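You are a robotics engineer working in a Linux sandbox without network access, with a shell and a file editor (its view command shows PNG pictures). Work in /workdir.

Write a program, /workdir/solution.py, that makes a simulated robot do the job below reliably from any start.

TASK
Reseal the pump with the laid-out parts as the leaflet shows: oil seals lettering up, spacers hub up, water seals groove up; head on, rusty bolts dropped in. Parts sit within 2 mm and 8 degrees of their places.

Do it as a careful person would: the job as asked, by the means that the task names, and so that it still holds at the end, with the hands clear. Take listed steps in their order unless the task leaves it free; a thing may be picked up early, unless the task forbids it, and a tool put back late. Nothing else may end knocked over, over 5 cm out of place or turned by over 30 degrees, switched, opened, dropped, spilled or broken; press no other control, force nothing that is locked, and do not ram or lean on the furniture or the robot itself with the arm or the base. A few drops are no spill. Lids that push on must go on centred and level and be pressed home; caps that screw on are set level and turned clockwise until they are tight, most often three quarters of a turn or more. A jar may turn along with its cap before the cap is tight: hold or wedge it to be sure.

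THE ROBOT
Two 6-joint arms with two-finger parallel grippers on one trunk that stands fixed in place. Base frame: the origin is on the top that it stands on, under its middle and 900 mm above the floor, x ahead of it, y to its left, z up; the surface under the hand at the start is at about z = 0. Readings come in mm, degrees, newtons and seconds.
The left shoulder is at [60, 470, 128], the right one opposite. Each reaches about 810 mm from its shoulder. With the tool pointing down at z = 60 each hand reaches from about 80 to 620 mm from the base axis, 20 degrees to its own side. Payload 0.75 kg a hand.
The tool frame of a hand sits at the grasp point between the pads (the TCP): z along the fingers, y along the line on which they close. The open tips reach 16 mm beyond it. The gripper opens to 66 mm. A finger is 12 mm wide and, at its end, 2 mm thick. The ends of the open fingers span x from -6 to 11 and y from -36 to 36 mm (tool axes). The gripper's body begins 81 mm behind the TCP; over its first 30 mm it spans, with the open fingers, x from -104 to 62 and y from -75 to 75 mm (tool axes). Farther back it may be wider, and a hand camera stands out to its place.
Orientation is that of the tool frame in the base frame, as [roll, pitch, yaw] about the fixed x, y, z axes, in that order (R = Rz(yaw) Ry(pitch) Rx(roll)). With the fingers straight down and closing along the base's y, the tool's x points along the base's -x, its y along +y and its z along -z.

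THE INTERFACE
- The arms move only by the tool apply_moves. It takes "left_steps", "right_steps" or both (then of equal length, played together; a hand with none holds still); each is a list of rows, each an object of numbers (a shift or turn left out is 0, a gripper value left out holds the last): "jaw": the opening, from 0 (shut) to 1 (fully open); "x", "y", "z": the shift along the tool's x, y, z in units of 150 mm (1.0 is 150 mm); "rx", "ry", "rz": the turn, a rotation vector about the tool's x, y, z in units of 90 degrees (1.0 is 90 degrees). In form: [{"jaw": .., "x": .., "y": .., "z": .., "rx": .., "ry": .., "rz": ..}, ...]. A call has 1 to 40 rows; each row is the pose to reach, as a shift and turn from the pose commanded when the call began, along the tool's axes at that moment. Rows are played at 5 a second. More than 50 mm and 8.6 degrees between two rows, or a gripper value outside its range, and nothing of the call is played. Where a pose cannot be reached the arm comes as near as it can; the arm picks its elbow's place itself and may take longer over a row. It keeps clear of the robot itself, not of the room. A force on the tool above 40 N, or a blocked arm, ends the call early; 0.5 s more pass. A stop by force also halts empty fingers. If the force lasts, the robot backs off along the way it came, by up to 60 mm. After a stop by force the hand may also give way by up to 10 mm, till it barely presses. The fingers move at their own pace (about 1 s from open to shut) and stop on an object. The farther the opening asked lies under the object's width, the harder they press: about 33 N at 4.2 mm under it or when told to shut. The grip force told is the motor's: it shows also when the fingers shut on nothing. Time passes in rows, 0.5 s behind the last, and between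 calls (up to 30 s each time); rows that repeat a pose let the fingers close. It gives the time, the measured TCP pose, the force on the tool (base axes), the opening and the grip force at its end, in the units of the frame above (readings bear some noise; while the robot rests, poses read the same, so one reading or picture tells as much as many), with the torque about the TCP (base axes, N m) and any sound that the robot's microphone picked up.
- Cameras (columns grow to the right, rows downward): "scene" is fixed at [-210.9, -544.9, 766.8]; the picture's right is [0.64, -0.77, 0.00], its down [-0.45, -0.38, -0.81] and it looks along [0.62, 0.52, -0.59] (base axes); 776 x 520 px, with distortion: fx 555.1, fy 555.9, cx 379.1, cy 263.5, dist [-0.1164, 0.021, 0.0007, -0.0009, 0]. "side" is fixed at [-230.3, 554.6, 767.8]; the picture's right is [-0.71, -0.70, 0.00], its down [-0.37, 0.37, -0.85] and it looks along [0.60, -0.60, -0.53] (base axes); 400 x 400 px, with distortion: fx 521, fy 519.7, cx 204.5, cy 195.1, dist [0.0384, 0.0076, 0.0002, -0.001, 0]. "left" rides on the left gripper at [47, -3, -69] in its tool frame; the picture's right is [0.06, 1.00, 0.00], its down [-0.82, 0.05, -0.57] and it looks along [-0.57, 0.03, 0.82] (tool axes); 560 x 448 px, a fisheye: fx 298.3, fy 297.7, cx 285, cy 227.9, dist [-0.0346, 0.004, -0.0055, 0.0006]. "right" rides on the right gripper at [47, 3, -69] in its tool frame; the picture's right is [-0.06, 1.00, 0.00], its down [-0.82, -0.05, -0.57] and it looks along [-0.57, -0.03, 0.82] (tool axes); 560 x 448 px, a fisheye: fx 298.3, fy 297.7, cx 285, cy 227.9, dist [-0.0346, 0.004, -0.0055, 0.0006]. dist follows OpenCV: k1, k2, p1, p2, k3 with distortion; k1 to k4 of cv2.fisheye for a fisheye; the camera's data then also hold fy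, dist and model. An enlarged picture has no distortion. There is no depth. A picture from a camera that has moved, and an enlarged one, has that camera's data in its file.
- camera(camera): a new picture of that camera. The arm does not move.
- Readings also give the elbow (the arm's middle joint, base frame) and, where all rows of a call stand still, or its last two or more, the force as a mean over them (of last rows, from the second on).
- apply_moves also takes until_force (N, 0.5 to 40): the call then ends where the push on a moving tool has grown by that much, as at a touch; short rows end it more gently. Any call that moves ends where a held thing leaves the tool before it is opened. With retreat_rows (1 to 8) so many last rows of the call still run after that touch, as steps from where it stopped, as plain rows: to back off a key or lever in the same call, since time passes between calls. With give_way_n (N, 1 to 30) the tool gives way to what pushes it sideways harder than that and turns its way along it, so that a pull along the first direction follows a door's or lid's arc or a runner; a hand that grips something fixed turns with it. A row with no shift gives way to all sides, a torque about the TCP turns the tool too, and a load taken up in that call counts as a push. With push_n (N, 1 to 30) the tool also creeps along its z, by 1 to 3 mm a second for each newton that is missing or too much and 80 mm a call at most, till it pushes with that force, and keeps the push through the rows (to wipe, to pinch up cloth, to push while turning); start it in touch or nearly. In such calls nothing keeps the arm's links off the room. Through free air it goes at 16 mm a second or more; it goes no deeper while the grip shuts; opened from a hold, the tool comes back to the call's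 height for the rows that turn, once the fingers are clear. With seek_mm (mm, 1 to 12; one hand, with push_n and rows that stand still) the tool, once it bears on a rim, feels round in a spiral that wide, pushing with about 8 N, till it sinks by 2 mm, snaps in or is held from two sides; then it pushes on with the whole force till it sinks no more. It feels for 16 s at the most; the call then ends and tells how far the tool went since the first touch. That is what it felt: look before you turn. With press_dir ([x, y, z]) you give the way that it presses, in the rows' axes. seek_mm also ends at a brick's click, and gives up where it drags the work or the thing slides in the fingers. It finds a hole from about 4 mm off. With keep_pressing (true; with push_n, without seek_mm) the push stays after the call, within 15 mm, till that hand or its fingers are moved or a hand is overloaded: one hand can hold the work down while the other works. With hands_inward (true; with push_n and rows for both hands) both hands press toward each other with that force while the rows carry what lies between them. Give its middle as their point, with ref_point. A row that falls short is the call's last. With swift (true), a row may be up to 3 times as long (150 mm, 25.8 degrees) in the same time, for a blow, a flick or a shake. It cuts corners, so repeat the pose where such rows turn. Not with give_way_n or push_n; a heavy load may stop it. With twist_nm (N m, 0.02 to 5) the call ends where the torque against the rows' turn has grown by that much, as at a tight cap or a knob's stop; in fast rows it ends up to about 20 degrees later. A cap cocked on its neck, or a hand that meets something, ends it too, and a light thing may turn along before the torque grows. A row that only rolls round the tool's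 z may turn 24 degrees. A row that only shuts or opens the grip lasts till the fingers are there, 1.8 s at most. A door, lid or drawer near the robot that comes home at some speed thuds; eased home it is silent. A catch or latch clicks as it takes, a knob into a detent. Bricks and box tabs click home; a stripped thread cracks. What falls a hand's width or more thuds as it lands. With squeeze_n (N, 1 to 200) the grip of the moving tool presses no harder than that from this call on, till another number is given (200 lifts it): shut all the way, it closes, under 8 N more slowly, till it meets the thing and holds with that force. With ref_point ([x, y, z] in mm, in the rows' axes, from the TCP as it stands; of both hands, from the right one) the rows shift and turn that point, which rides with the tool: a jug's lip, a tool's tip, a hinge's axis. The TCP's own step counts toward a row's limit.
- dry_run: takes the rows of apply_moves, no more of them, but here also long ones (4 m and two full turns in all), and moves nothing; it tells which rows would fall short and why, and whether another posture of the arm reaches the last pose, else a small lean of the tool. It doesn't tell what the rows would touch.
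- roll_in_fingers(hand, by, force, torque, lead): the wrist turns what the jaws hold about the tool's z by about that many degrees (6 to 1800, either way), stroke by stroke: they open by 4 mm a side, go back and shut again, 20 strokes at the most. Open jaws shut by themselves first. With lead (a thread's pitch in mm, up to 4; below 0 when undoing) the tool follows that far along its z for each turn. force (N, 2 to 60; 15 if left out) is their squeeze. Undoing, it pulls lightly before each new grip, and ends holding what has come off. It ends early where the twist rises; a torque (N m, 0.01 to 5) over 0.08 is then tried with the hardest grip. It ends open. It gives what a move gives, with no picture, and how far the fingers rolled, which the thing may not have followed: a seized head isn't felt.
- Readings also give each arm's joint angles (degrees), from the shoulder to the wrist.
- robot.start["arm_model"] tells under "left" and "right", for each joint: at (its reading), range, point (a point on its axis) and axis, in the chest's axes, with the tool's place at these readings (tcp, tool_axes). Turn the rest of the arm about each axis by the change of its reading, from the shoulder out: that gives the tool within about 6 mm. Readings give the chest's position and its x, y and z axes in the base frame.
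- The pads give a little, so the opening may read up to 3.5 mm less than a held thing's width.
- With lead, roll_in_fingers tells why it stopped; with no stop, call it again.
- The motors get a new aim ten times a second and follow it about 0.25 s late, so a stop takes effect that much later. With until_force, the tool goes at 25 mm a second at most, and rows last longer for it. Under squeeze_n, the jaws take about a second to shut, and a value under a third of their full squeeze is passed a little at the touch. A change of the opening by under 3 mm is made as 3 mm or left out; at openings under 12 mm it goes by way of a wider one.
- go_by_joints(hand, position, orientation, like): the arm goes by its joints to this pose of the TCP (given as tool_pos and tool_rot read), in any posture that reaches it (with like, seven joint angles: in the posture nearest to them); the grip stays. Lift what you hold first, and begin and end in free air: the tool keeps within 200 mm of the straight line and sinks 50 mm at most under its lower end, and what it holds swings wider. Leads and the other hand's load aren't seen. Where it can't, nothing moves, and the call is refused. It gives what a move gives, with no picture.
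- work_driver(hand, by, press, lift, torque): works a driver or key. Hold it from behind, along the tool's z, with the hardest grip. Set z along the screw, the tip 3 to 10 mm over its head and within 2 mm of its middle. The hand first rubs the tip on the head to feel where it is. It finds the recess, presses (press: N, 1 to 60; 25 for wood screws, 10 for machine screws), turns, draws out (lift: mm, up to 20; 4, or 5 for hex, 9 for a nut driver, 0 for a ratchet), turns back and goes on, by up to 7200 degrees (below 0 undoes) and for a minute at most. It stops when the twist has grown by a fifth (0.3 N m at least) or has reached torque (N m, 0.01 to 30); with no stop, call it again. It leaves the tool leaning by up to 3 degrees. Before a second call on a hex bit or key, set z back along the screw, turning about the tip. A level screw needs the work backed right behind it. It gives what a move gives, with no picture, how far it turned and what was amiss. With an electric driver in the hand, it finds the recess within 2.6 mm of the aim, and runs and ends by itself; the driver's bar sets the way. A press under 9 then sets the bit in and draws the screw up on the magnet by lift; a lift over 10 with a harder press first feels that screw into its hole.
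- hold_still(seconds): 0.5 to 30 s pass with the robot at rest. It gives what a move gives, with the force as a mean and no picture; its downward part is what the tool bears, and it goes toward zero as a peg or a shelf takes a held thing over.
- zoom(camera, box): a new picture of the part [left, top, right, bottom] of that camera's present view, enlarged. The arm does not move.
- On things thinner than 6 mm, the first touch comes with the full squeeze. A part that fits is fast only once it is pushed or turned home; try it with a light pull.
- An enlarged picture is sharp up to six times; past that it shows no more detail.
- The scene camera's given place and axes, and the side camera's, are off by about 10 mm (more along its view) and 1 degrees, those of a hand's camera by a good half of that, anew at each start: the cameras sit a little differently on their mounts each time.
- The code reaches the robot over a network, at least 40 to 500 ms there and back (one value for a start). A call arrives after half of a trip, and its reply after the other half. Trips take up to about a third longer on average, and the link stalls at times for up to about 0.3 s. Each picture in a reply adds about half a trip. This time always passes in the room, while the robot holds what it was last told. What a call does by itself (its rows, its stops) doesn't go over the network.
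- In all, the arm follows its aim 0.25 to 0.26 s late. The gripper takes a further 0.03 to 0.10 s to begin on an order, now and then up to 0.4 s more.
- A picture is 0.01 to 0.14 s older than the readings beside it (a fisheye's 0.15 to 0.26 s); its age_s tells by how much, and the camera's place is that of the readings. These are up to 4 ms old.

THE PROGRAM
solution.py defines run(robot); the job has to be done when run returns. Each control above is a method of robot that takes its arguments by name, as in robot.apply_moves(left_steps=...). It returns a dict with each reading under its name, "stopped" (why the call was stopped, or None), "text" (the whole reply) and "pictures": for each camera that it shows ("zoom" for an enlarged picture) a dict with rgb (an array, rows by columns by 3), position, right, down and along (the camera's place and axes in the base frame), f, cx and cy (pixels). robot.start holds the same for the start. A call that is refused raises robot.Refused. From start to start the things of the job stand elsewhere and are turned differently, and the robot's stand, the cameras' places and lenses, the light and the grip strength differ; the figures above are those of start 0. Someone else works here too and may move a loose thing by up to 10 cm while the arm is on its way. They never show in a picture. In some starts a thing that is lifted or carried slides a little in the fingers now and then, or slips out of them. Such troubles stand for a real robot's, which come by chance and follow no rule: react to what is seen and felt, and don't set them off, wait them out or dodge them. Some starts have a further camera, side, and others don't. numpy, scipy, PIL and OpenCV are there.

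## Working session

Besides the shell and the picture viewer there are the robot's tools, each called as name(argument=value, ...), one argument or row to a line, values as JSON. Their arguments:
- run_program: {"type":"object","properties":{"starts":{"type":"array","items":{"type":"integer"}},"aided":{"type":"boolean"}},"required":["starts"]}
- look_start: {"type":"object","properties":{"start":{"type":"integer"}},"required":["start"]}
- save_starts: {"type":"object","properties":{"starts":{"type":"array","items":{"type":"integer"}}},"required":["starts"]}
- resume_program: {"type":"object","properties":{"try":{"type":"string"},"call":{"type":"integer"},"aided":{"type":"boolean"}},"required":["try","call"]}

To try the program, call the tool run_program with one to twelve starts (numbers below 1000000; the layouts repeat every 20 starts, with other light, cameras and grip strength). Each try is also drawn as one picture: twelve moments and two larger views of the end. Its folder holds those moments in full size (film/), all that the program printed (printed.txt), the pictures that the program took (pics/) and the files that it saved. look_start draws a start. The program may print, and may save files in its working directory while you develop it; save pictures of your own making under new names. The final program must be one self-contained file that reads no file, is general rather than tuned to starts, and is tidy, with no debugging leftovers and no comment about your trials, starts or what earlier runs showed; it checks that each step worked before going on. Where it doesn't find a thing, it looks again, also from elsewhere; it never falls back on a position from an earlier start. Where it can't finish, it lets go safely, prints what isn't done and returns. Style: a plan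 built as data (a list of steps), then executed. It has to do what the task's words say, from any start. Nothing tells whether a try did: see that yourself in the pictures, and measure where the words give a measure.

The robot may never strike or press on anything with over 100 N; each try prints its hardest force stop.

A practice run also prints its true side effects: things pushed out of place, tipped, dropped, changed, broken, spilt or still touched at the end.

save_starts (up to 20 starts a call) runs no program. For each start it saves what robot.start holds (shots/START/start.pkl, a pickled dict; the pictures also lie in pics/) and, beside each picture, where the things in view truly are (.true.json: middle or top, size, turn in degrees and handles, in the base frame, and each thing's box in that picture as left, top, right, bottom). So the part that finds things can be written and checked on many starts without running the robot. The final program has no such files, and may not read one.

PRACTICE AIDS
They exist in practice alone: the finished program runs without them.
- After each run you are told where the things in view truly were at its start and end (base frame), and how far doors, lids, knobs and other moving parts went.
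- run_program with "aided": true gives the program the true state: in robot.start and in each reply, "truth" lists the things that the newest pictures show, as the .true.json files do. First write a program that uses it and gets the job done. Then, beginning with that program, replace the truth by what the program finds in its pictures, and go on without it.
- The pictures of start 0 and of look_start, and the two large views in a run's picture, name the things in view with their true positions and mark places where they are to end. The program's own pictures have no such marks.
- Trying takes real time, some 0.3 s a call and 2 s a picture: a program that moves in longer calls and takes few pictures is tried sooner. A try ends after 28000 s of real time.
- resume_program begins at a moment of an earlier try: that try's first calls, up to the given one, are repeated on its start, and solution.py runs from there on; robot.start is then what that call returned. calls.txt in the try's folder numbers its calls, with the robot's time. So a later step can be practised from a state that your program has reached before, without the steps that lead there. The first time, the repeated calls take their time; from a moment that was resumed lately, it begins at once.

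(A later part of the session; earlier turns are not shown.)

View /tmp/m.png

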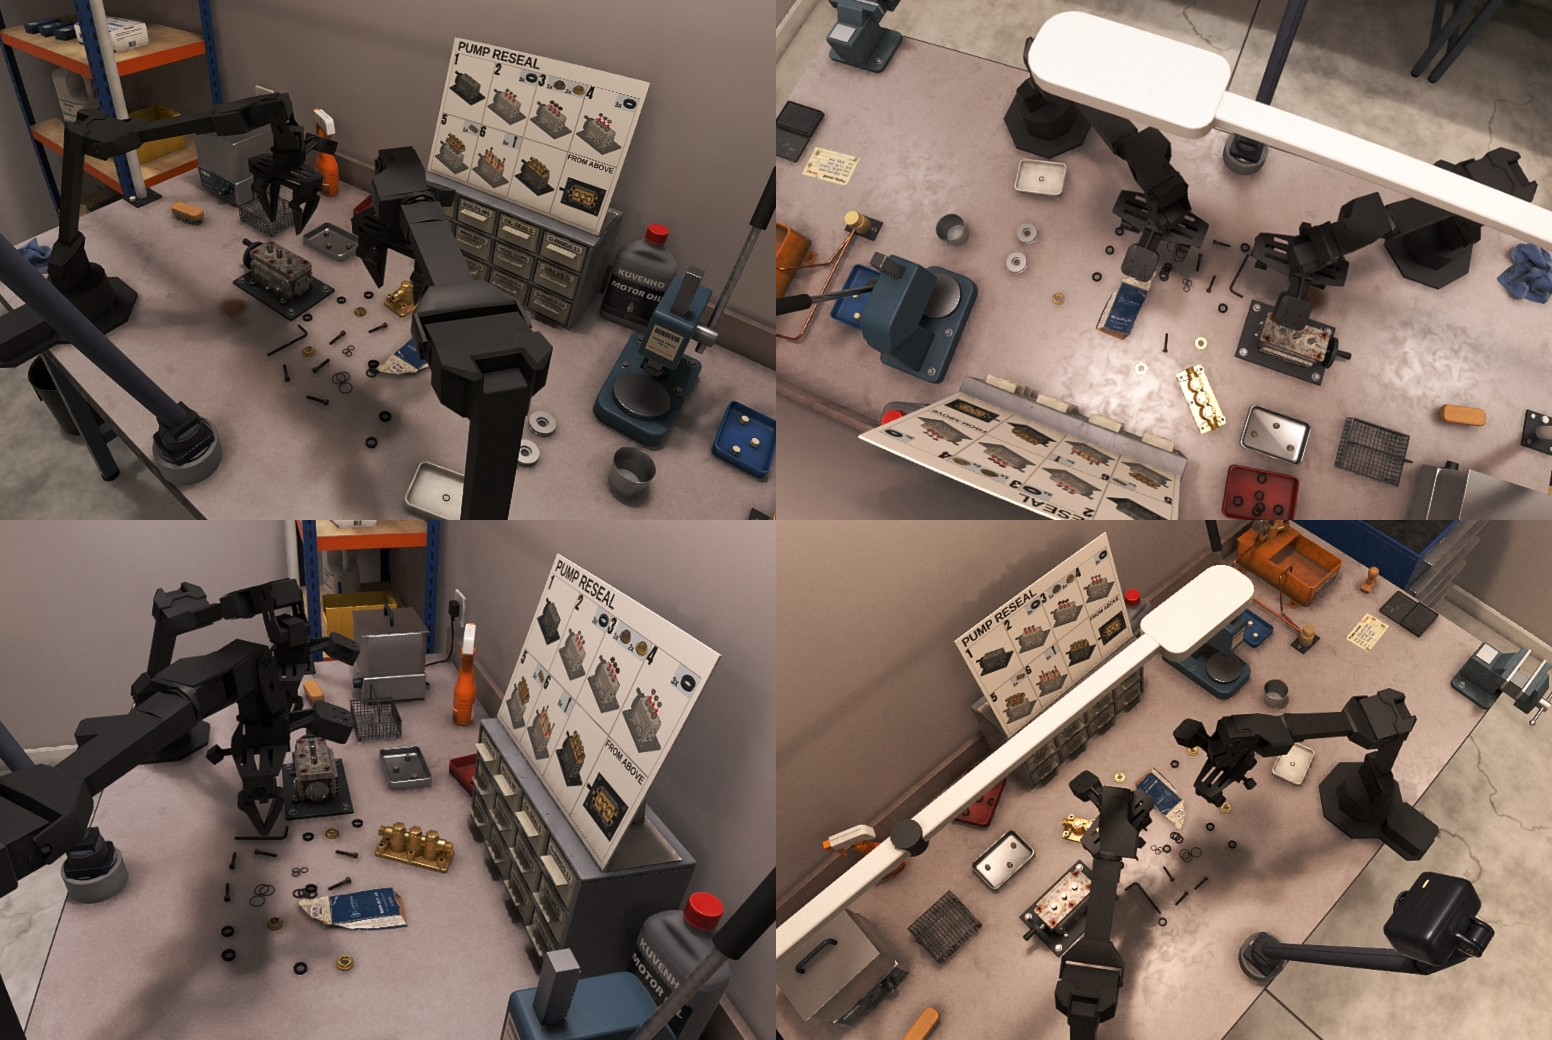

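```bash
cd /workdir; cat > solution.py <<'E'
import numpy as np, cv2
def run(robot):
    def z(cam,box,name):
        r=robot.zoom(camera=cam,box=box)
        p=r['pictures']['zoom']
        print(name,{k:(v.shape if k=='rgb' else v) for k,v in p.items()}, r['text'])
    z('scene',[420,30,660,240],'leaf')
    z('scene',[440,45,545,125],'l12')
    z('scene',[525,60,650,160],'l34')
    z('scene',[425,110,530,195],'l56')
    z('scene',[505,130,630,235],'l78')
    z('scene',[225,225,345,325],'pump')
    z('scene',[290,280,420,400],'parts')
    z('left',[290,100,500,250],'pump')
    z('left',[190,40,310,140],'parts')
    z('left',[190,160,310,260],'parts')
E
```

```text
(no output)
```

run_program(
  starts=[0],
  aided=true,
)

```text
start 0: the program ran to its end; ended at 5 s after 10 calls; force stops 0; side effects: none; picture: runs/002_start0/film.png
truly, at the start (base frame, mm): oil seal middle [211.0, -197.0, 2.0], turned 63.0 degrees; oil seal middle [441.0, 84.0, 2.0], turned 178.0 degrees; oil seal middle [355.0, 98.0, 2.0], turned 126.0 degrees; clean brass spacer middle [289.0, 27.0, 4.0], turned -12.0 degrees; clean brass spacer middle [439.0, 29.0, 4.0], turned 81.0 degrees; scuffed brass spacer middle [371.0, -260.0, 4.0], turned -100.0 degrees; water seal middle [343.0, -88.0, 4.0], turned -48.0 degrees; water seal middle [491.0, 51.0, 3.0], turned 167.0 degrees; water seal middle [265.0, -181.0, 3.0], turned -9.0 degrees; brass pump head middle [550.0, -29.0, 24.0], turned -9.0 degrees; rusty bolt middle [423.0, -32.0, 4.0], turned -19.0 degrees; rusty bolt middle [350.0, 10.0, 4.0], turned 0.0 degrees; rusty bolt middle [278.0, -18.0, 4.0], turned -179.0 degrees; rusty bolt middle [223.0, 19.0, 4.0], turned -124.0 degrees; rusty bolt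 middle [215.0, -69.0, 4.0], turned -72.0 degrees; right pump plunger middle [390.0, 180.0, 84.0], slid to -3.5 (shut -4.0, open 4.0)
truly, at the end (base frame, mm): oil seal middle [211.0, -197.0, 2.0], turned 63.0 degrees; oil seal middle [441.0, 84.0, 2.0], turned 178.0 degrees; oil seal middle [355.0, 98.0, 2.0], turned 126.0 degrees; clean brass spacer middle [289.0, 27.0, 4.0], turned -12.0 degrees; clean brass spacer middle [439.0, 29.0, 4.0], turned 81.0 degrees; scuffed brass spacer middle [371.0, -260.0, 4.0], turned -100.0 degrees; water seal middle [343.0, -88.0, 4.0], turned -48.0 degrees; water seal middle [491.0, 51.0, 3.0], turned 167.0 degrees; water seal middle [265.0, -181.0, 3.0], turned -9.0 degrees; brass pump head middle [550.0, -29.0, 24.0], turned -9.0 degrees; rusty bolt middle [423.0, -32.0, 4.0], turned -19.0 degrees; rusty bolt middle [350.0, 10.0, 4.0], turned 0.0 degrees; rusty bolt middle [278.0, -18.0, 4.0], turned -179.0 degrees; rusty bolt middle [223.0, 19.0, 4.0], turned -124.0 degrees; rusty bolt middle [215.0, -69.0, 4.0], turned -72.0 degrees; right pump plunger middle [390.0, 180.0, 84.0], slid to -3.5 (shut -4.0, open 4.0)
truly, parts that move: right pump plunger slides from -4 (shut) to 4 (open) mm: -3.5 at the start, -3.5 to -3.5 on the way, -3.5 at the end
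6, 3)} 6.08 times; it has an f, cx and cy of its own
l34 {'position': array([-210.9, -544.9,  766.8]), 'right': array([ 0.6392, -0.7691,  0.    ]), 'down': array([-0.453 , -0.3764, -0.8082]), 'along': array([ 0.6215,  0.5165, -0.589 ]), 'f': 2663.1, 'cx': -648.0, 'cy': 1021.9, 'age_s': 0.032, 'rgb': (519, 776, 3)} 4.80 times; it has an f, cx and cy of its own
l56 {'position': array([-210.9, -544.9,  766.8]), 'right': array([ 0.6392, -0.7691,  0.    ]), 'down': array([-0.453 , -0.3764, -0.8082]), 'along': array([ 0.6215,  0.5165, -0.589 ]), 'f': 3289.7, 'cx': -204.2, 'cy': 925.7, 'age_s': 0.027, 'rgb': (519, 776, 3)} 5.93 times; it has an f, cx and cy of its own
l78 {'position': array([-210.9, -544.9,  766.8]), 'right': array([ 0.6392, -0.7691,  0.    ]), 'down': array([-0.453 , -0.3764, -0.8082]), 'along': array([ 0.6215,  0.5165, -0.589 ]), 'f': 2641.0, 'cx': -530.7, 'cy': 655.8, 'age_s': 0.042, 'rgb': (519, 776, 3)} 4.76 times; it has an f, cx and cy of its own
pump {'position': array([-210.9, -544.9,  766.8]), 'right': array([ 0.6392, -0.7691,  0.    ]), 'down': array([-0.453 , -0.3764, -0.8082]), 'along': array([ 0.6215,  0.5165, -0.589 ]), 'f': 2861.5, 'cx': 876.8, 'cy': 199.9, 'age_s': 0.03, 'rgb': (519, 776, 3)} 5.15 times; it has an f, cx and cy of its own
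parts {'position': array([-210.9, -544.9,  766.8]), 'right': array([ 0.6392, -0.7691,  0.    ]), 'down': array([-0.453 , -0.3764, -0.8082]), 'along': array([ 0.6215,  0.5165, -0.589 ]), 'f': 2380.7, 'cx': 492.3, 'cy': -70.7, 'age_s': 0.042, 'rgb': (519, 776, 3)} 4.29 times; it has an f, cx and cy of its own
pump {'position': array([290.1, 102.4, 313.9]), 'right': array([-0.0539,  0.9984,  0.0139]), 'down': array([0.8232, 0.0365, 0.5667]), 'along': array([ 0.5652,  0.042 , -0.8238]), 'f': 569.4, 'cx': -9.7, 'cy': 422.9, 'age_s': 0.176, 'rgb': (560, 560, 3)} 1.91 times; it has an f, cx and cy of its own
parts {'position': array([290.1, 102.4, 313.9]), 'right': array([-0.0539,  0.9984,  0.0139]), 'down': array([0.8232, 0.0365, 0.5667]), 'along': array([ 0.5653,  0.042 , -0.8238]), 'f': 1134.1, 'cx': 447.4, 'cy': 897.0, 'age_s': 0.161, 'rgb': (560, 560, 3)} 3.80 times; it has an f, cx and cy of its own
parts {'position': array([290.1, 102.4, 313.9]), 'right': array([-0.0539,  0.9984,  0.0139]), 'down': array([0.8232, 0.0365, 0.5667]), 'along': array([ 0.5653,  0.042 , -0.8238]), 'f': 1322.4, 'cx': 446.6, 'cy': 365.3, 'age_s': 0.153, 'rgb': (560, 560, 3)} 4.43 times; it has an f, cx and cy of its own
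```

```bash
cd /workdir; ls runs/002_start0 runs/002_start0/*/; cat runs/002_start0/calls.txt; cat > /workdir/mont.py <<'E'
import sys, cv2, numpy as np
def mont(files, out, cols=2, scale=1.0):
    ims=[cv2.imread(f) if isinstance(f,str) else f for f in files]
    if scale!=1: ims=[cv2.resize(i,None,fx=scale,fy=scale,interpolation=cv2.INTER_AREA if scale<1 else cv2.INTER_CUBIC) for i in ims]
    h=max(i.shape[0] for i in ims); w=max(i.shape[1] for i in ims)
    rows=(len(ims)+cols-1)//cols
    M=np.zeros((rows*h,cols*w,3),np.uint8)
    for k,i in enumerate(ims):
        if i.ndim==2: i=np.dstack([i]*3)
        M[k//cols*h:k//cols*h+i.shape[0],k%cols*w:k%cols*w+i.shape[1]]=i
    cv2.imwrite(out,M)
if __name__=='__main__':
    mont(sys.argv[4:],sys.argv[1],int(sys.argv[2]),float(sys.argv[3]))
E
python3 mont.py /tmp/m.png 2 1 runs/002_start0/pics/00[2-5]_zoom.png; python3 mont.py /tmp/m2.png 3 0.8 runs/002_start0/pics/00[6-9]_zoom.png runs/002_start0/pics/010_zoom.png
```

```text
runs/002_start0:
calls.txt
film
film.png
pics
printed.txt
solution.py

runs/002_start0/film/:
00_0s.png
01_0s.png
02_0s.png
03_0s.png
04_0s.png
05_0s.png
06_5s.png
07_5s.png
08_5s.png
09_5s.png
10_5s.png
11_5s.png

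runs/002_start0/pics/:
000_left.json
000_left.png
000_right.json
000_right.png
000_scene.json
000_scene.png
000_side.json
000_side.png
001_zoom.json
001_zoom.png
002_zoom.json
002_zoom.png
003_zoom.json
003_zoom.png
004_zoom.json
004_zoom.png
005_zoom.json
005_zoom.png
006_zoom.json
006_zoom.png
007_zoom.json
007_zoom.png
008_zoom.json
008_zoom.png
009_zoom.json
009_zoom.png
010_zoom.json
010_zoom.png
1 0.2 s zoom
2 0.6 s zoom
3 1.1 s zoom
4 1.5 s zoom
5 1.9 s zoom
6 2.3 s zoom
7 2.8 s zoom
8 3.3 s zoom
9 3.7 s zoom
10 4.2 s zoom
```

View /tmp/m.png

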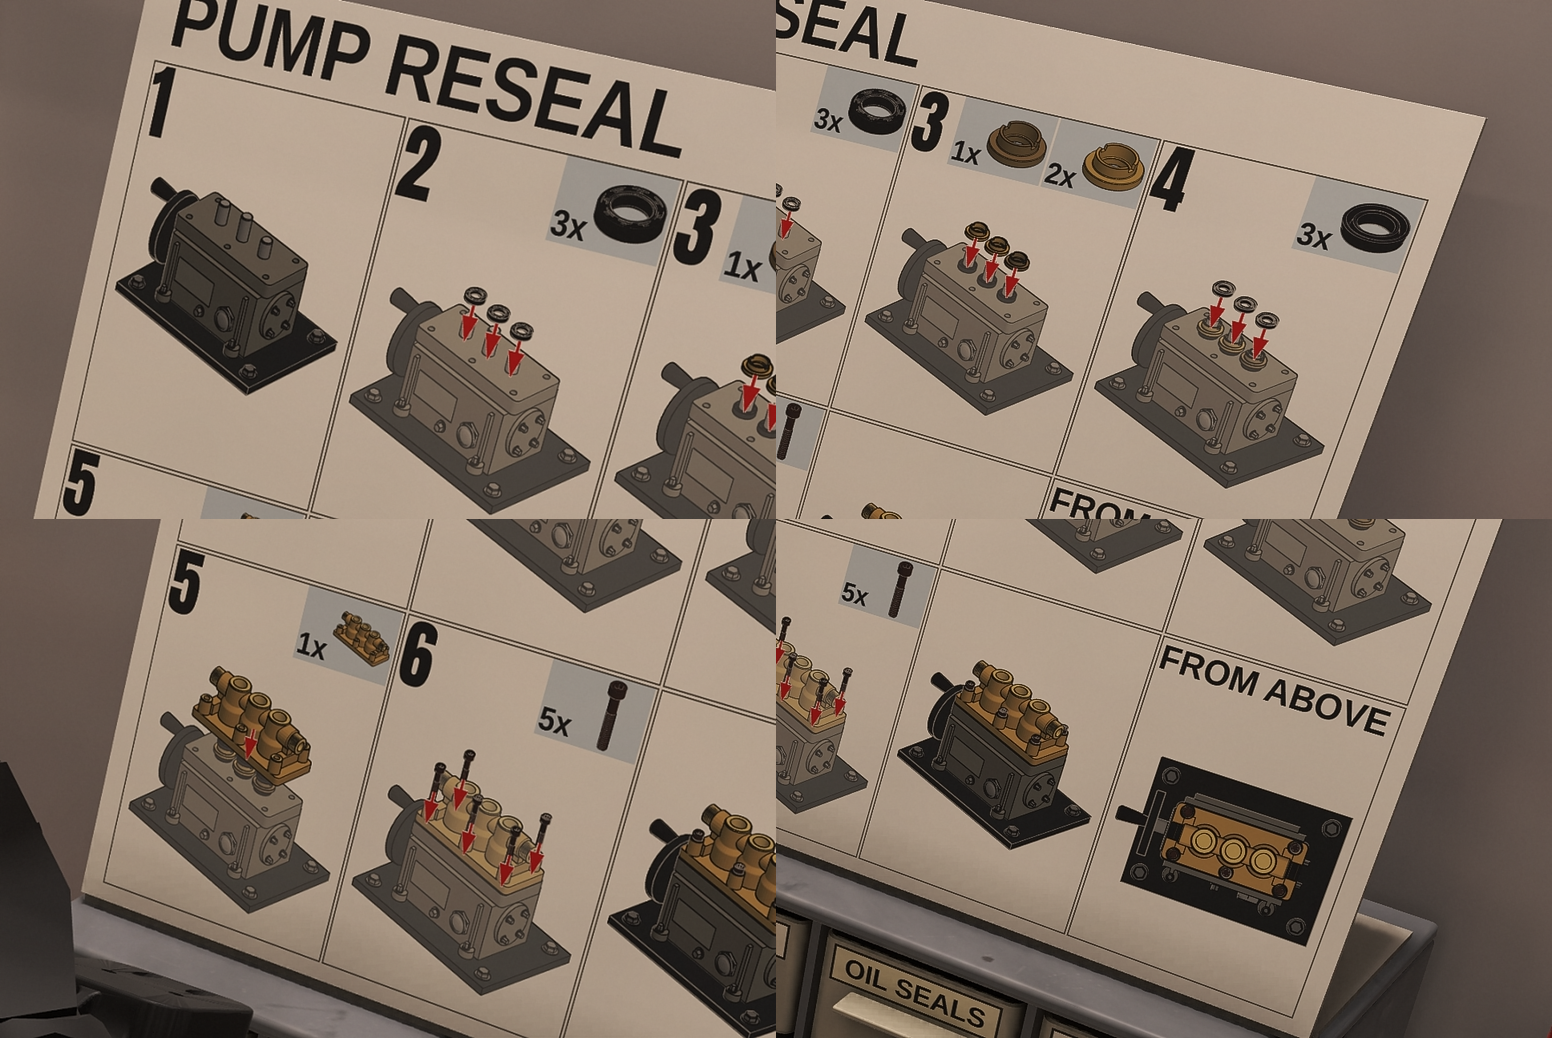

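View /tmp/m2.png

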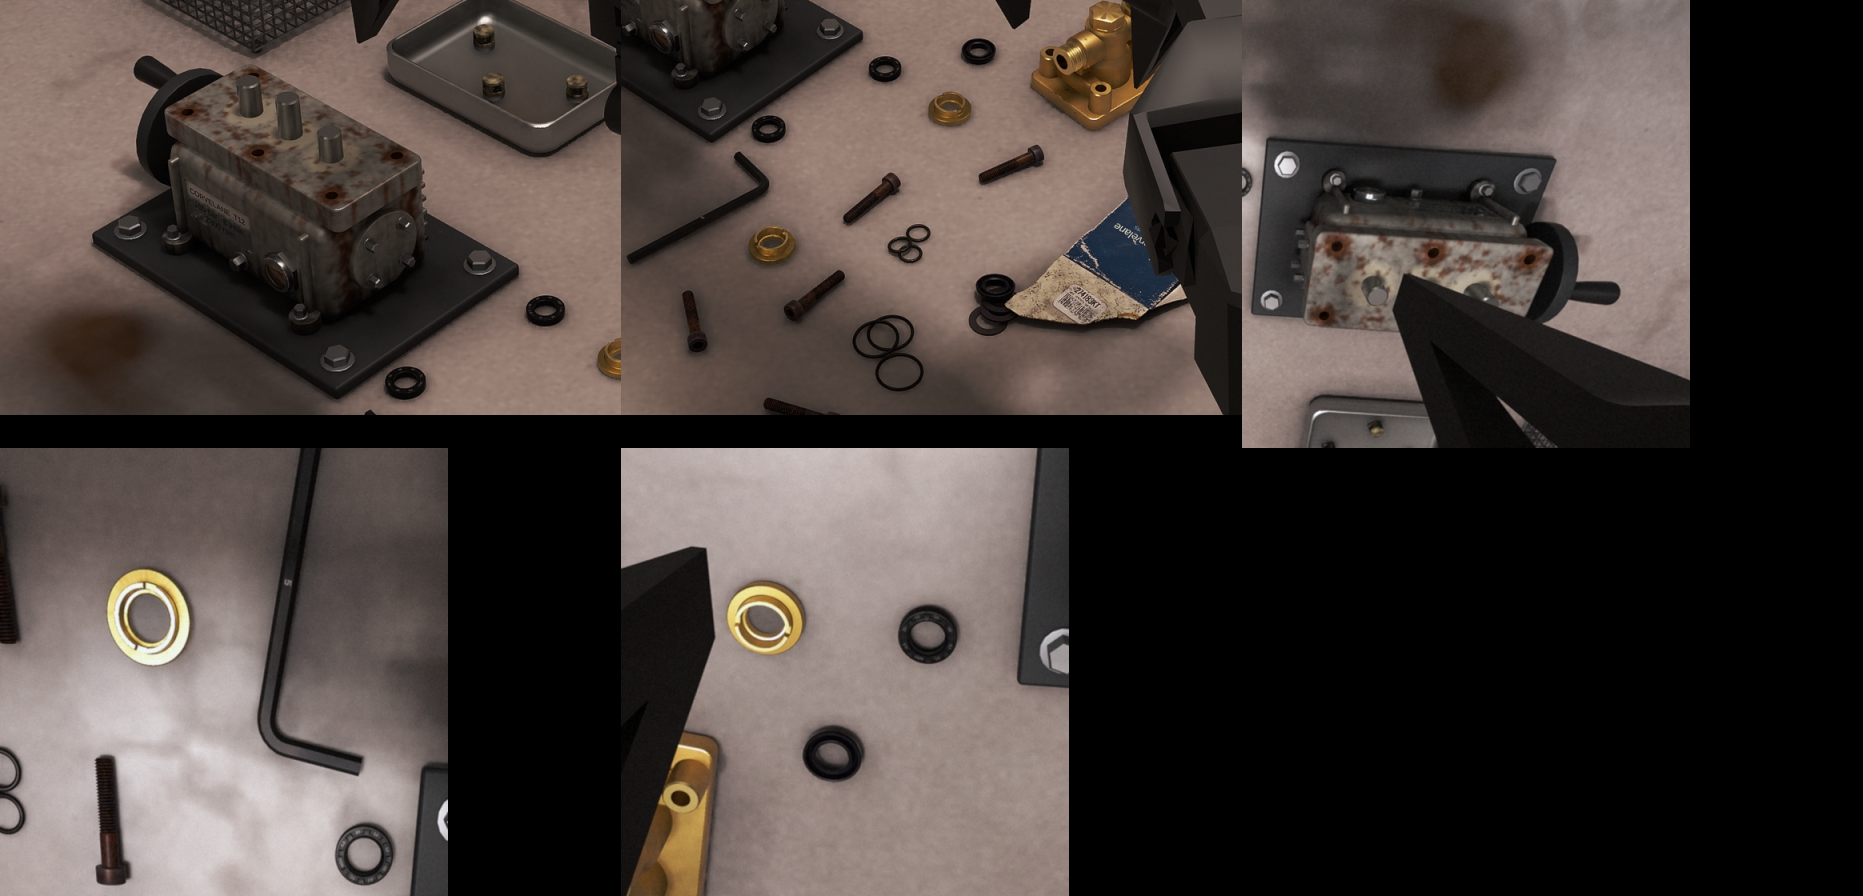

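View /workdir/runs/002_start0/film.png

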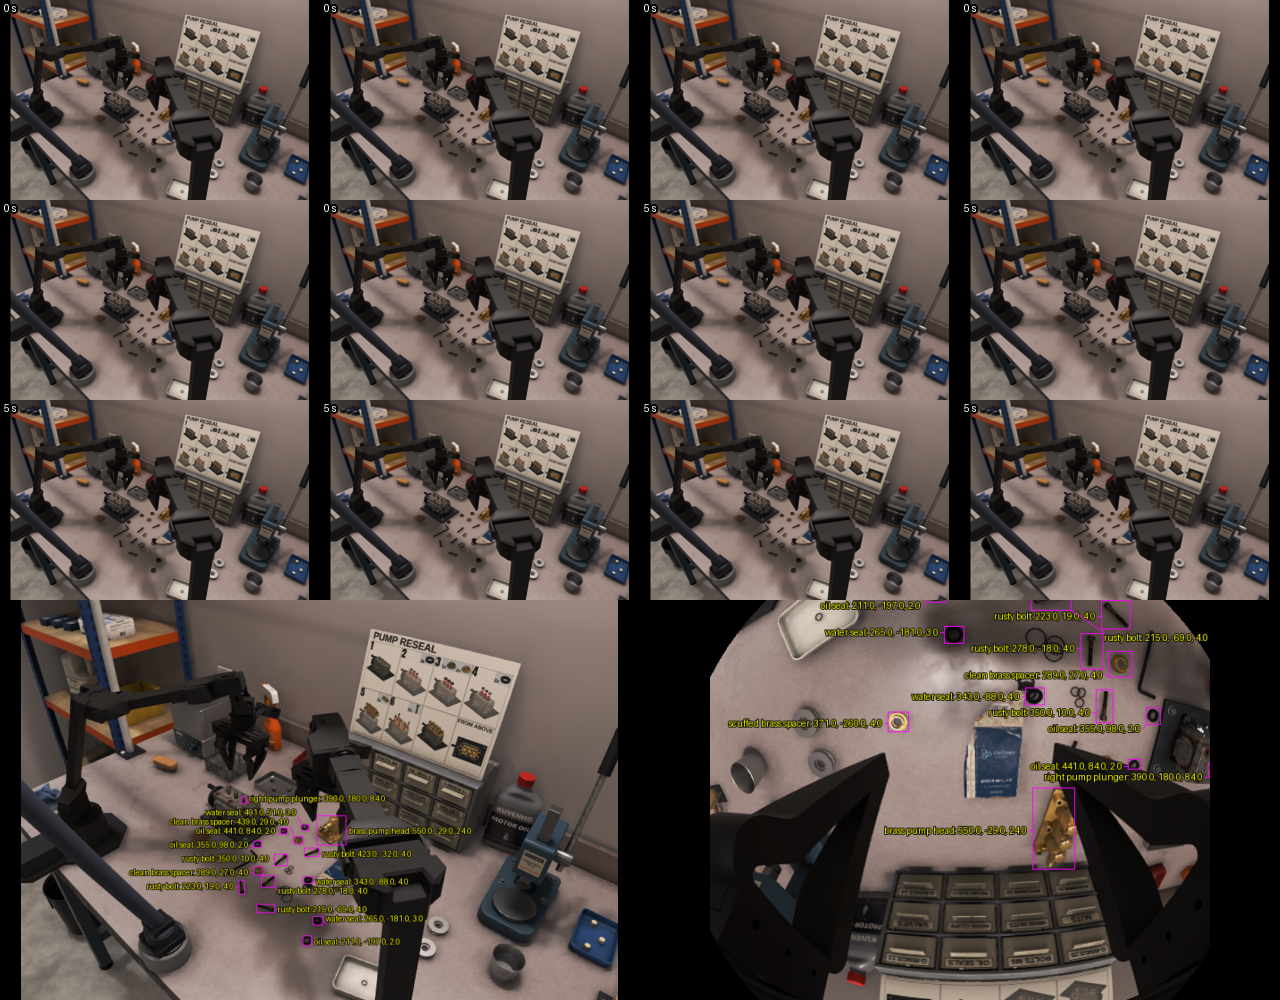

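```bash
cd /workdir; python3 mont.py /tmp/m.png 4 0.6 $(for i in 4 5 6 7 8 9 10 11 12 13 14 15 16 17 18 19; do echo shots/$i/pics/000_scene.png; done)
```

```text
(no output)
```

View /tmp/m.png

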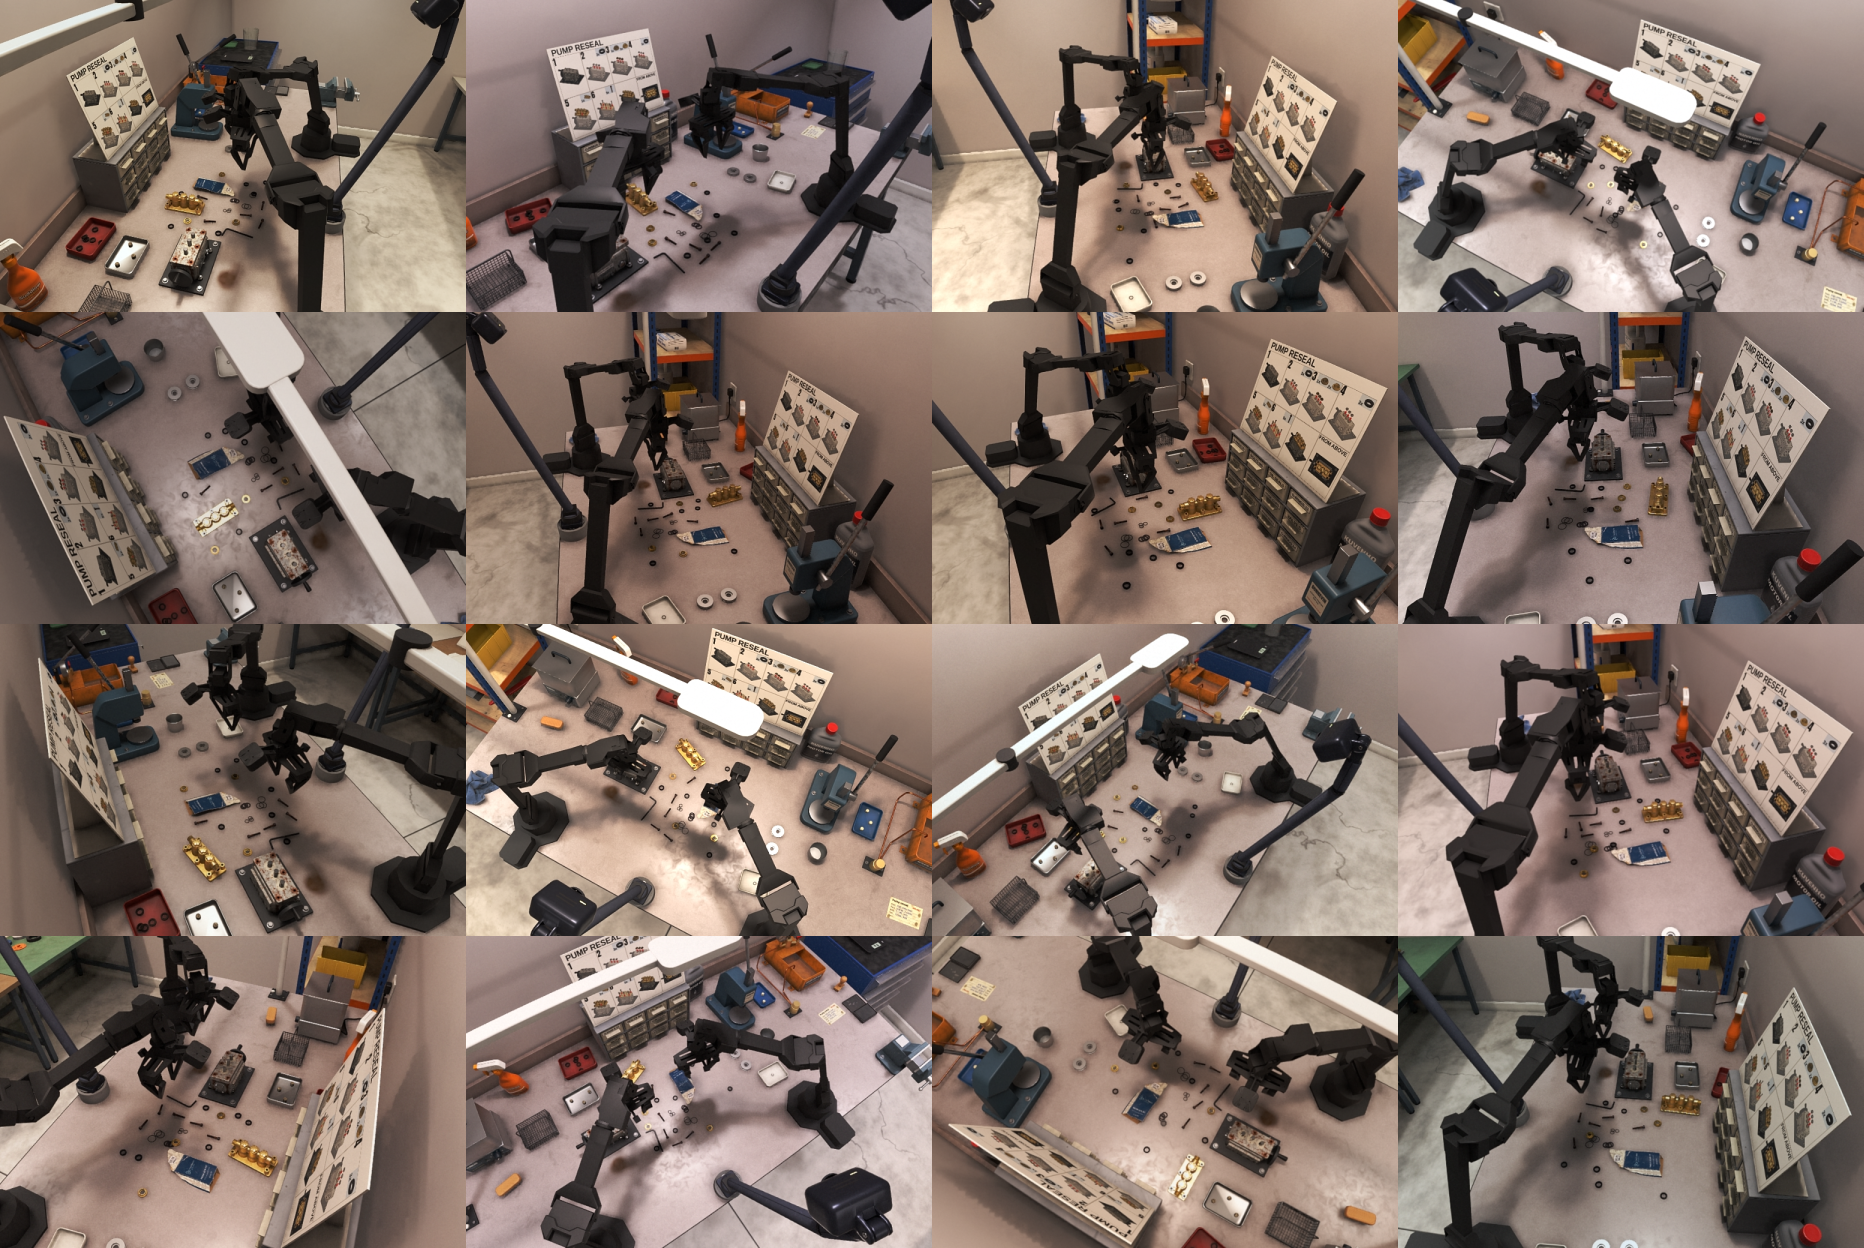

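```bash
mkdir -p /workdir/dev; cd /workdir; cat > dev/lib0.py <<'E'
import numpy as np, cv2, pickle, time, os
from scipy.spatial.transform import Rotation as Rot
def rpy(r): return Rot.from_euler('xyz', r, degrees=True).as_matrix()
def rv(v): return Rot.from_rotvec(np.radians(v)).as_matrix()
def vr(R): return np.degrees(Rot.from_matrix(R).as_rotvec())
DOWN=np.diag([-1.,1,-1])
def ori(yaw=0,lean=0): return rv([0,0,yaw])@DOWN@rv([0,lean,0])
class Rig:
    def __init__(s,robot):
        s.r=robot; s.last=robot.start; s.log=[('start',{},robot.start)]; s.t0=time.time()
    def call(s,name,tag='',**k):
        t=time.time()
        r=getattr(s.r,name)(**k)
        if 'left_tool_pos' in r: s.last=r
        s.log.append((name+':'+tag,k,r))
        print(len(s.log)-1,name,tag,'real %.1f'%(time.time()-t),'t',r.get('time'),r.get('stopped'),list(r.get('pictures',{})))
        return r
    def pose(s,h): return np.array(s.last[h+'_tool_pos']),rpy(s.last[h+'_tool_rot'])
    def rel(s,h,d,w=(0,0,0),jaw=None,step=30,astep=8,hold=1,tag='',**k):
        d=np.array(d,float); w=np.array(w,float)
        n=int(max(1,np.ceil(np.linalg.norm(d)/step),np.ceil(np.linalg.norm(w)/astep)))
        rows=[]
        for i in list(range(1,n+1))+[n]*hold:
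            a=i/n
            row=dict(zip(['x','y','z','rx','ry','rz'],map(float,list(d*a/150)+list(w*a/90))))
            if jaw is not None: row['jaw']=jaw
            rows.append(row)
        return s.call('apply_moves',tag,**{h+'_steps':rows},**k)
    def go(s,h,p,R=None,**k):
        p0,R0=s.pose(h)
        if R is None: w=np.zeros(3)
        else: w=vr(R0.T@R)
        r=s.rel(h,R0.T@(np.array(p)-p0),w,**k)
        p1,R1=s.pose(h)
        print('   at',p1,'err',np.round(p1-p,1),'rot err',None if R is None else np.round(vr(R1@R.T),1),'F',s.last[h+'_ft_force'],'q',s.last[h+'_joint angles'],'w',s.last[h+'_gripper_width'])
        return r
    def save(s,f='log.pkl'): pickle.dump(s.log,open(f,'wb'))
E
cat > solution.py <<'E'
import sys; sys.path.insert(0,'/workdir/dev')
from lib0 import *
def run(robot):
    g=Rig(robot); print(os.getcwd())
    try:
        r=g.go('right',[200,-400,250],ori(0)); print(r['text']); print({k:v for k,v in r.items() if k not in('pictures','text')})
        g.go('left',[441,84,120],ori(0))
        g.go('left',[441,84,50],ori(0))
        g.call('camera',camera='left')
        g.call('zoom',camera='left',box=[200,143,370,313])
        g.go('left',[441,84,50],ori(0),jaw=0.45,hold=5)
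        g.call('camera',camera='left')
        g.call('zoom',camera='left',box=[200,143,370,313])
        g.go('left',[441,84,50],ori(0),jaw=0.0,hold=5)
        g.call('camera',camera='left')
        g.call('zoom',camera='left',box=[200,143,370,313])
        g.go('left',[441,84,150],ori(0),jaw=1.0)
        g.go('left',[390,210,150],ori(0),jaw=1.0)
        g.call('camera',camera='left')
    finally: g.save()
E
```

```text
(no output)
```

run_program(
  starts=[0],
  aided=true,
)

```text
start 0: the program ran to its end; ended at 18 s after 14 calls; force stops 0; side effects: none; picture: runs/003_start0/film.png
truly, at the start (base frame, mm): oil seal middle [211.0, -197.0, 2.0], turned 63.0 degrees; oil seal middle [441.0, 84.0, 2.0], turned 178.0 degrees; oil seal middle [355.0, 98.0, 2.0], turned 126.0 degrees; clean brass spacer middle [289.0, 27.0, 4.0], turned -12.0 degrees; clean brass spacer middle [439.0, 29.0, 4.0], turned 81.0 degrees; scuffed brass spacer middle [371.0, -260.0, 4.0], turned -100.0 degrees; water seal middle [343.0, -88.0, 4.0], turned -48.0 degrees; water seal middle [491.0, 51.0, 3.0], turned 167.0 degrees; water seal middle [265.0, -181.0, 3.0], turned -9.0 degrees; brass pump head middle [550.0, -29.0, 24.0], turned -9.0 degrees; rusty bolt middle [423.0, -32.0, 4.0], turned -19.0 degrees; rusty bolt middle [350.0, 10.0, 4.0], turned 0.0 degrees; rusty bolt middle [278.0, -18.0, 4.0], turned -179.0 degrees; rusty bolt middle [223.0, 19.0, 4.0], turned -124.0 degrees; rusty bolt middle [215.0, -69.0, 4.0], turned -72.0 degrees; right pump plunger middle [390.0, 180.0, 84.0], slid to -3.5 (shut -4.0, open 4.0)
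truly, at the end (base frame, mm): oil seal middle [211.0, -197.0, 2.0], turned 63.0 degrees; oil seal middle [441.0, 84.0, 2.0], turned 178.0 degrees; oil seal middle [355.0, 98.0, 2.0], turned 126.0 degrees; clean brass spacer middle [289.0, 27.0, 4.0], turned -12.0 degrees; clean brass spacer middle [439.0, 29.0, 4.0], turned 81.0 degrees; scuffed brass spacer middle [371.0, -260.0, 4.0], turned -100.0 degrees; water seal middle [343.0, -88.0, 4.0], turned -48.0 degrees; water seal middle [491.0, 51.0, 3.0], turned 167.0 degrees; water seal middle [265.0, -181.0, 3.0], turned -9.0 degrees; brass pump head middle [550.0, -29.0, 24.0], turned -9.0 degrees; rusty bolt middle [423.0, -32.0, 4.0], turned -19.0 degrees; rusty bolt middle [350.0, 10.0, 4.0], turned 0.0 degrees; rusty bolt middle [278.0, -18.0, 4.0], turned -179.0 degrees; rusty bolt middle [223.0, 19.0, 4.0], turned -124.0 degrees; rusty bolt middle [215.0, -69.0, 4.0], turned -72.0 degrees; middle pump plunger middle [390.0, 210.0, 91.0], slid to 3.5 (shut -4.0, open 4.0)
truly, parts that move: right pump plunger slides from -4 (shut) to 4 (open) mm: -3.5 at the start, -3.5 to -3.5 on the way, -3.5 at the end; middle pump plunger slides from -4 (shut) to 4 (open) mm: 3.5 at the start, 3.5 to 3.5 on the way, 3.5 at the end
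'tilt': 0, 'foot_top_z': [0.0, 5.0]}, {'name': 'water seal', 'centre': [265.0, -181.0, 3.0], 'size': [21.0, 21.0, 5.0], 'yaw': -9.0, 'tilt': 0, 'foot_top_z': [0.0, 5.0]}, {'name': 'brass pump head', 'centre': [550.0, -29.0, 24.0], 'size': [132.0, 58.0, 48.0], 'yaw': -9.0, 'tilt': 0, 'foot_top_z': [0.0, 48.0]}, {'name': 'rusty bolt', 'centre': [423.0, -32.0, 4.0], 'size': [10.0, 10.0, 40.0], 'yaw': -19.0, 'tilt': 87, 'foot_top_z': [-2.0, 10.0]}, {'name': 'rusty bolt', 'centre': [350.0, 10.0, 4.0], 'size': [10.0, 10.0, 40.0], 'yaw': 0.0, 'tilt': 87, 'foot_top_z': [-2.0, 10.0]}, {'name': 'rusty bolt', 'centre': [278.0, -18.0, 4.0], 'size': [10.0, 10.0, 40.0], 'yaw': -179.0, 'tilt': 87, 'foot_top_z': [-2.0, 10.0]}, {'name': 'rusty bolt', 'centre': [223.0, 19.0, 4.0], 'size': [10.0, 10.0, 40.0], 'yaw': -124.0, 'tilt': 87, 'foot_top_z': [-2.0, 10.0]}, {'name': 'rusty bolt', 'centre': [215.0, -69.0, 4.0], 'size': [10.0, 10.0, 40.0], 'yaw': -72.0, 'tilt': 87, 'foot_top_z': [-2.0, 10.0]}, {'name': 'right pump plunger', 'centre': [390.0, 180.0, 84.0], 'moves': 'slides', 'axis': [0.0, 0.0, 1.0], 'now': -3.5, 'shut_open': [-4.0, 4.0]}]}
2 apply_moves  real 2.0 t 5.0 None []
   at [438.8  85.5 121.5] err [-2.2  1.5  1.5] rot err [ 0.2  0.1 -0.2] F [-14.0, 14.7, -2.8] q [45.4, 40.7, 0.0, 48.4, 0.0, 91.1, 45.2] w 66.0
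3 apply_moves  real 2.7 t 6.7 None []
   at [443.2  80.3  54.2] err [ 2.2 -3.7  4.2] rot err [-0.6 -0.7 -0.1] F [0.8, -1.3, 4.2] q [45.5, 42.9, 0.0, 57.2, 0.0, 78.9, 45.4] w 66.0
4 camera  real 2.1 t None None ['left']
5 zoom  real 2.0 t None None ['zoom']
6 apply_moves  real 2.1 t 9.6 None []
   at [441.1  83.3  48.9] err [ 0.1 -0.7 -1.1] rot err [-0.3  0.2  0.1] F [2.5, -2.3, 3.4] q [45.3, 43.1, 0.0, 58.0, 0.4, 78.9, 45.2] w 29.9
7 camera  real 2.1 t None None ['left']
8 zoom  real 1.8 t None None ['zoom']
9 apply_moves  real 3.1 t 12.6 None []
   at [441.4  85.3  48.3] err [ 0.4  1.3 -1.7] rot err [ 0.2  0.2 -0.1] F [-5.7, 6.3, 0.1] q [45.3, 43.1, 0.0, 58.1, 0.0, 79.1, 45.1] w 0.0
10 camera  real 2.0 t None None ['left']
11 zoom  real 1.7 t None None ['zoom']
12 apply_moves  real 2.2 t 15.3 None []
   at [442.6  84.7 141.1] err [ 1.6  0.7 -8.9] rot err [0.8 0.8 0.4] F [-6.8, 8.2, -6.2] q [45.2, 43.3, 0.0, 40.0, 0.1, 97.8, 45.6] w 66.0
13 apply_moves  real 2.3 t 17.3 None []
   at [391.4 209.1 150.9] err [ 1.4 -0.9  0.9] rot err [-0.2  0.1 -0.1] F [12.5, -9.9, 1.7] q [38.1, 13.3, 0.0, 87.3, 0.2, 79.4, 37.9] w 66.0
14 camera  real 2.5 t None None ['left']
```

```bash
cd /workdir; head -c 1800 runs/003_start0/printed.txt; ls runs/003_start0 runs/003_start0/pics | head -40; python3 mont.py /tmp/m.png 4 0.85 runs/003_start0/pics/00[1-7]*.png
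```

```text
/workdir/runs/003_start0
1 apply_moves  real 3.1 t 2.7 None []
   at [ 201.3 -398.4  253.7] err [1.3 1.6 3.7] rot err [ 0.4 -0.3 -0.1] F [5.2, 5.3, 4.7] q [26.6, -38.2, 0.0, 118.0, 0.3, 99.7, 26.7] w 66.0
time: 2.7
left_tool_pos: [335.8, 106.3, 244.6]
left_tool_rot: [179.2, -0.7, 179.7]
left_ft_force: [-3.0, 5.3, -3.2]
left_wrist_torque: [-0.21, -0.06, -0.01]
left_gripper_width: 66.0
left_gripper_force: 0.0
left_joint angles: [52.8, 21.6, 0.0, 57.0, 0.1, 102.5, 52.4]
left_elbow: [159.7, 338.0, 384.9]
right_tool_pos: [201.3, -398.4, 253.7]
right_tool_rot: [179.6, 0.3, 179.9]
right_ft_force: [5.2, 5.3, 4.7]
right_wrist_torque: [0.05, -0.26, -0.03]
right_gripper_width: 66.0
right_gripper_force: 0.2
right_joint angles: [26.6, -38.2, 0.0, 118.0, 0.3, 99.7, 26.7]
right_elbow: [-64.0, -532.1, 400.9]
right joints allow a turn about the tool's z of: [150.0, -200.0]
chest position: [0.0, -0.2, 128.0]
chest axes: [[1.0, 0.0, 0.0], [0.0, 1.0, 0.0], [0.0, 0.0, 1.0]]
{'stopped': None, 'time': 2.7, 'left_tool_pos': [335.8, 106.3, 244.6], 'left_tool_rot': [179.2, -0.7, 179.7], 'left_ft_force': [-3.0, 5.3, -3.2], 'left_wrist_torque': [-0.21, -0.06, -0.01], 'left_gripper_width': 66.0, 'left_gripper_force': 0.0, 'left_joint angles': [52.8, 21.6, 0.0, 57.0, 0.1, 102.5, 52.4], 'left_elbow': [159.7, 338.0, 384.9], 'right_tool_pos': [201.3, -398.4, 253.7], 'right_tool_rot': [179.6, 0.3, 179.9], 'right_ft_force': [5.2, 5.3, 4.7], 'right_wrist_torque': [0.05, -0.26, -0.03], 'right_gripper_width': 66.0, 'right_gripper_force': 0.2, 'right_joint angles': [26.6, -38.2, 0.0, 118.0, 0.3, 99.7, 26.7], 'right_elbow': [-64.0, -532.1, 400.9], "right joints allow a turn about the tool's z of": [150.0, -200.0], 'chest position': [0.0, -0.2, 128.0], 'chest axes': [[1.0, 0.0, 0.0], [0.0, 1.0, 0.0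], [0.0, 0.0runs/003_start0:
calls.txt
film
film.png
log.pkl
pics
printed.txt
solution.py

runs/003_start0/pics:
000_left.json
000_left.png
000_right.json
000_right.png
000_scene.json
000_scene.png
000_side.json
000_side.png
005_left.json
005_left.png
006_zoom.json
006_zoom.png
008_left.json
008_left.png
009_zoom.json
009_zoom.png
012_left.json
012_left.png
013_zoom.json
013_zoom.png
017_left.json
017_left.png
```

View /tmp/m.png

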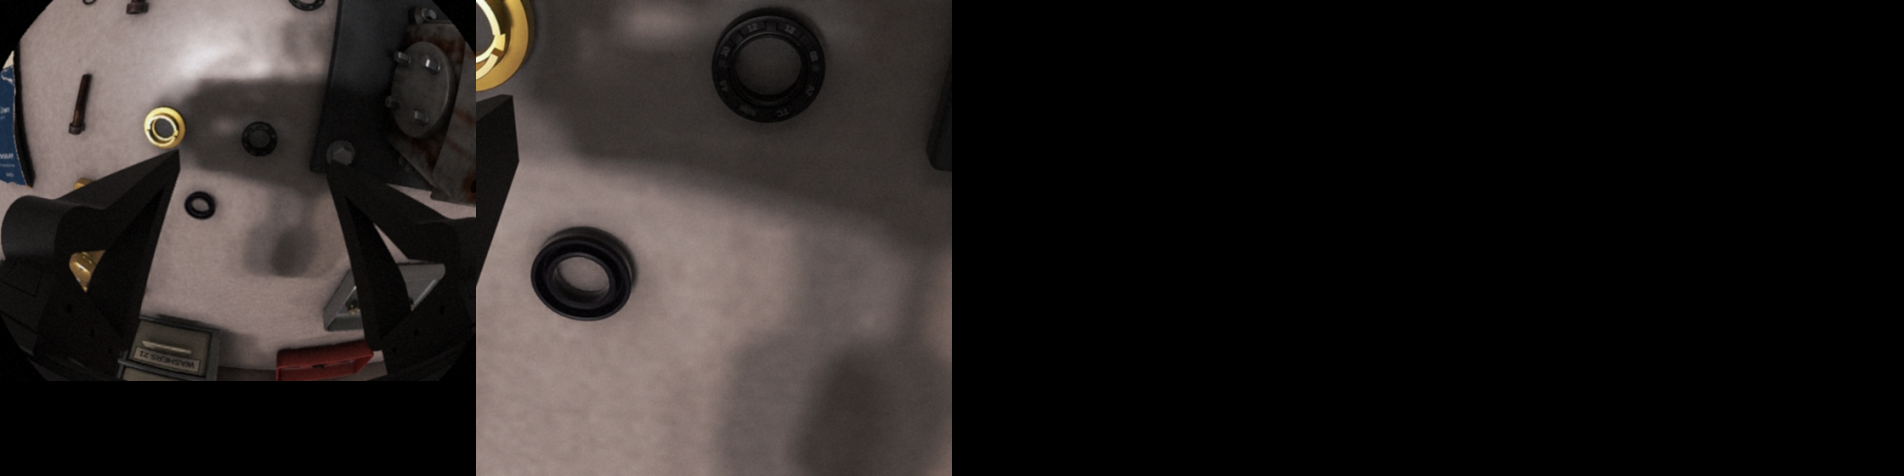

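```bash
cd /workdir; python3 mont.py /tmp/m.png 3 1 runs/003_start0/pics/{008_left,012_left,017_left,009_zoom,013_zoom}.png; cat runs/003_start0/calls.txt | cut -c1-150
```

```text
1 2.7 s apply_moves
2 5.0 s apply_moves
3 6.7 s apply_moves
4 7.0 s camera
5 7.5 s zoom
6 9.6 s apply_moves
7 10.0 s camera
8 10.4 s zoom
9 12.6 s apply_moves
10 12.8 s camera
11 13.4 s zoom
12 15.3 s apply_moves
13 17.3 s apply_moves
14 17.6 s camera
```

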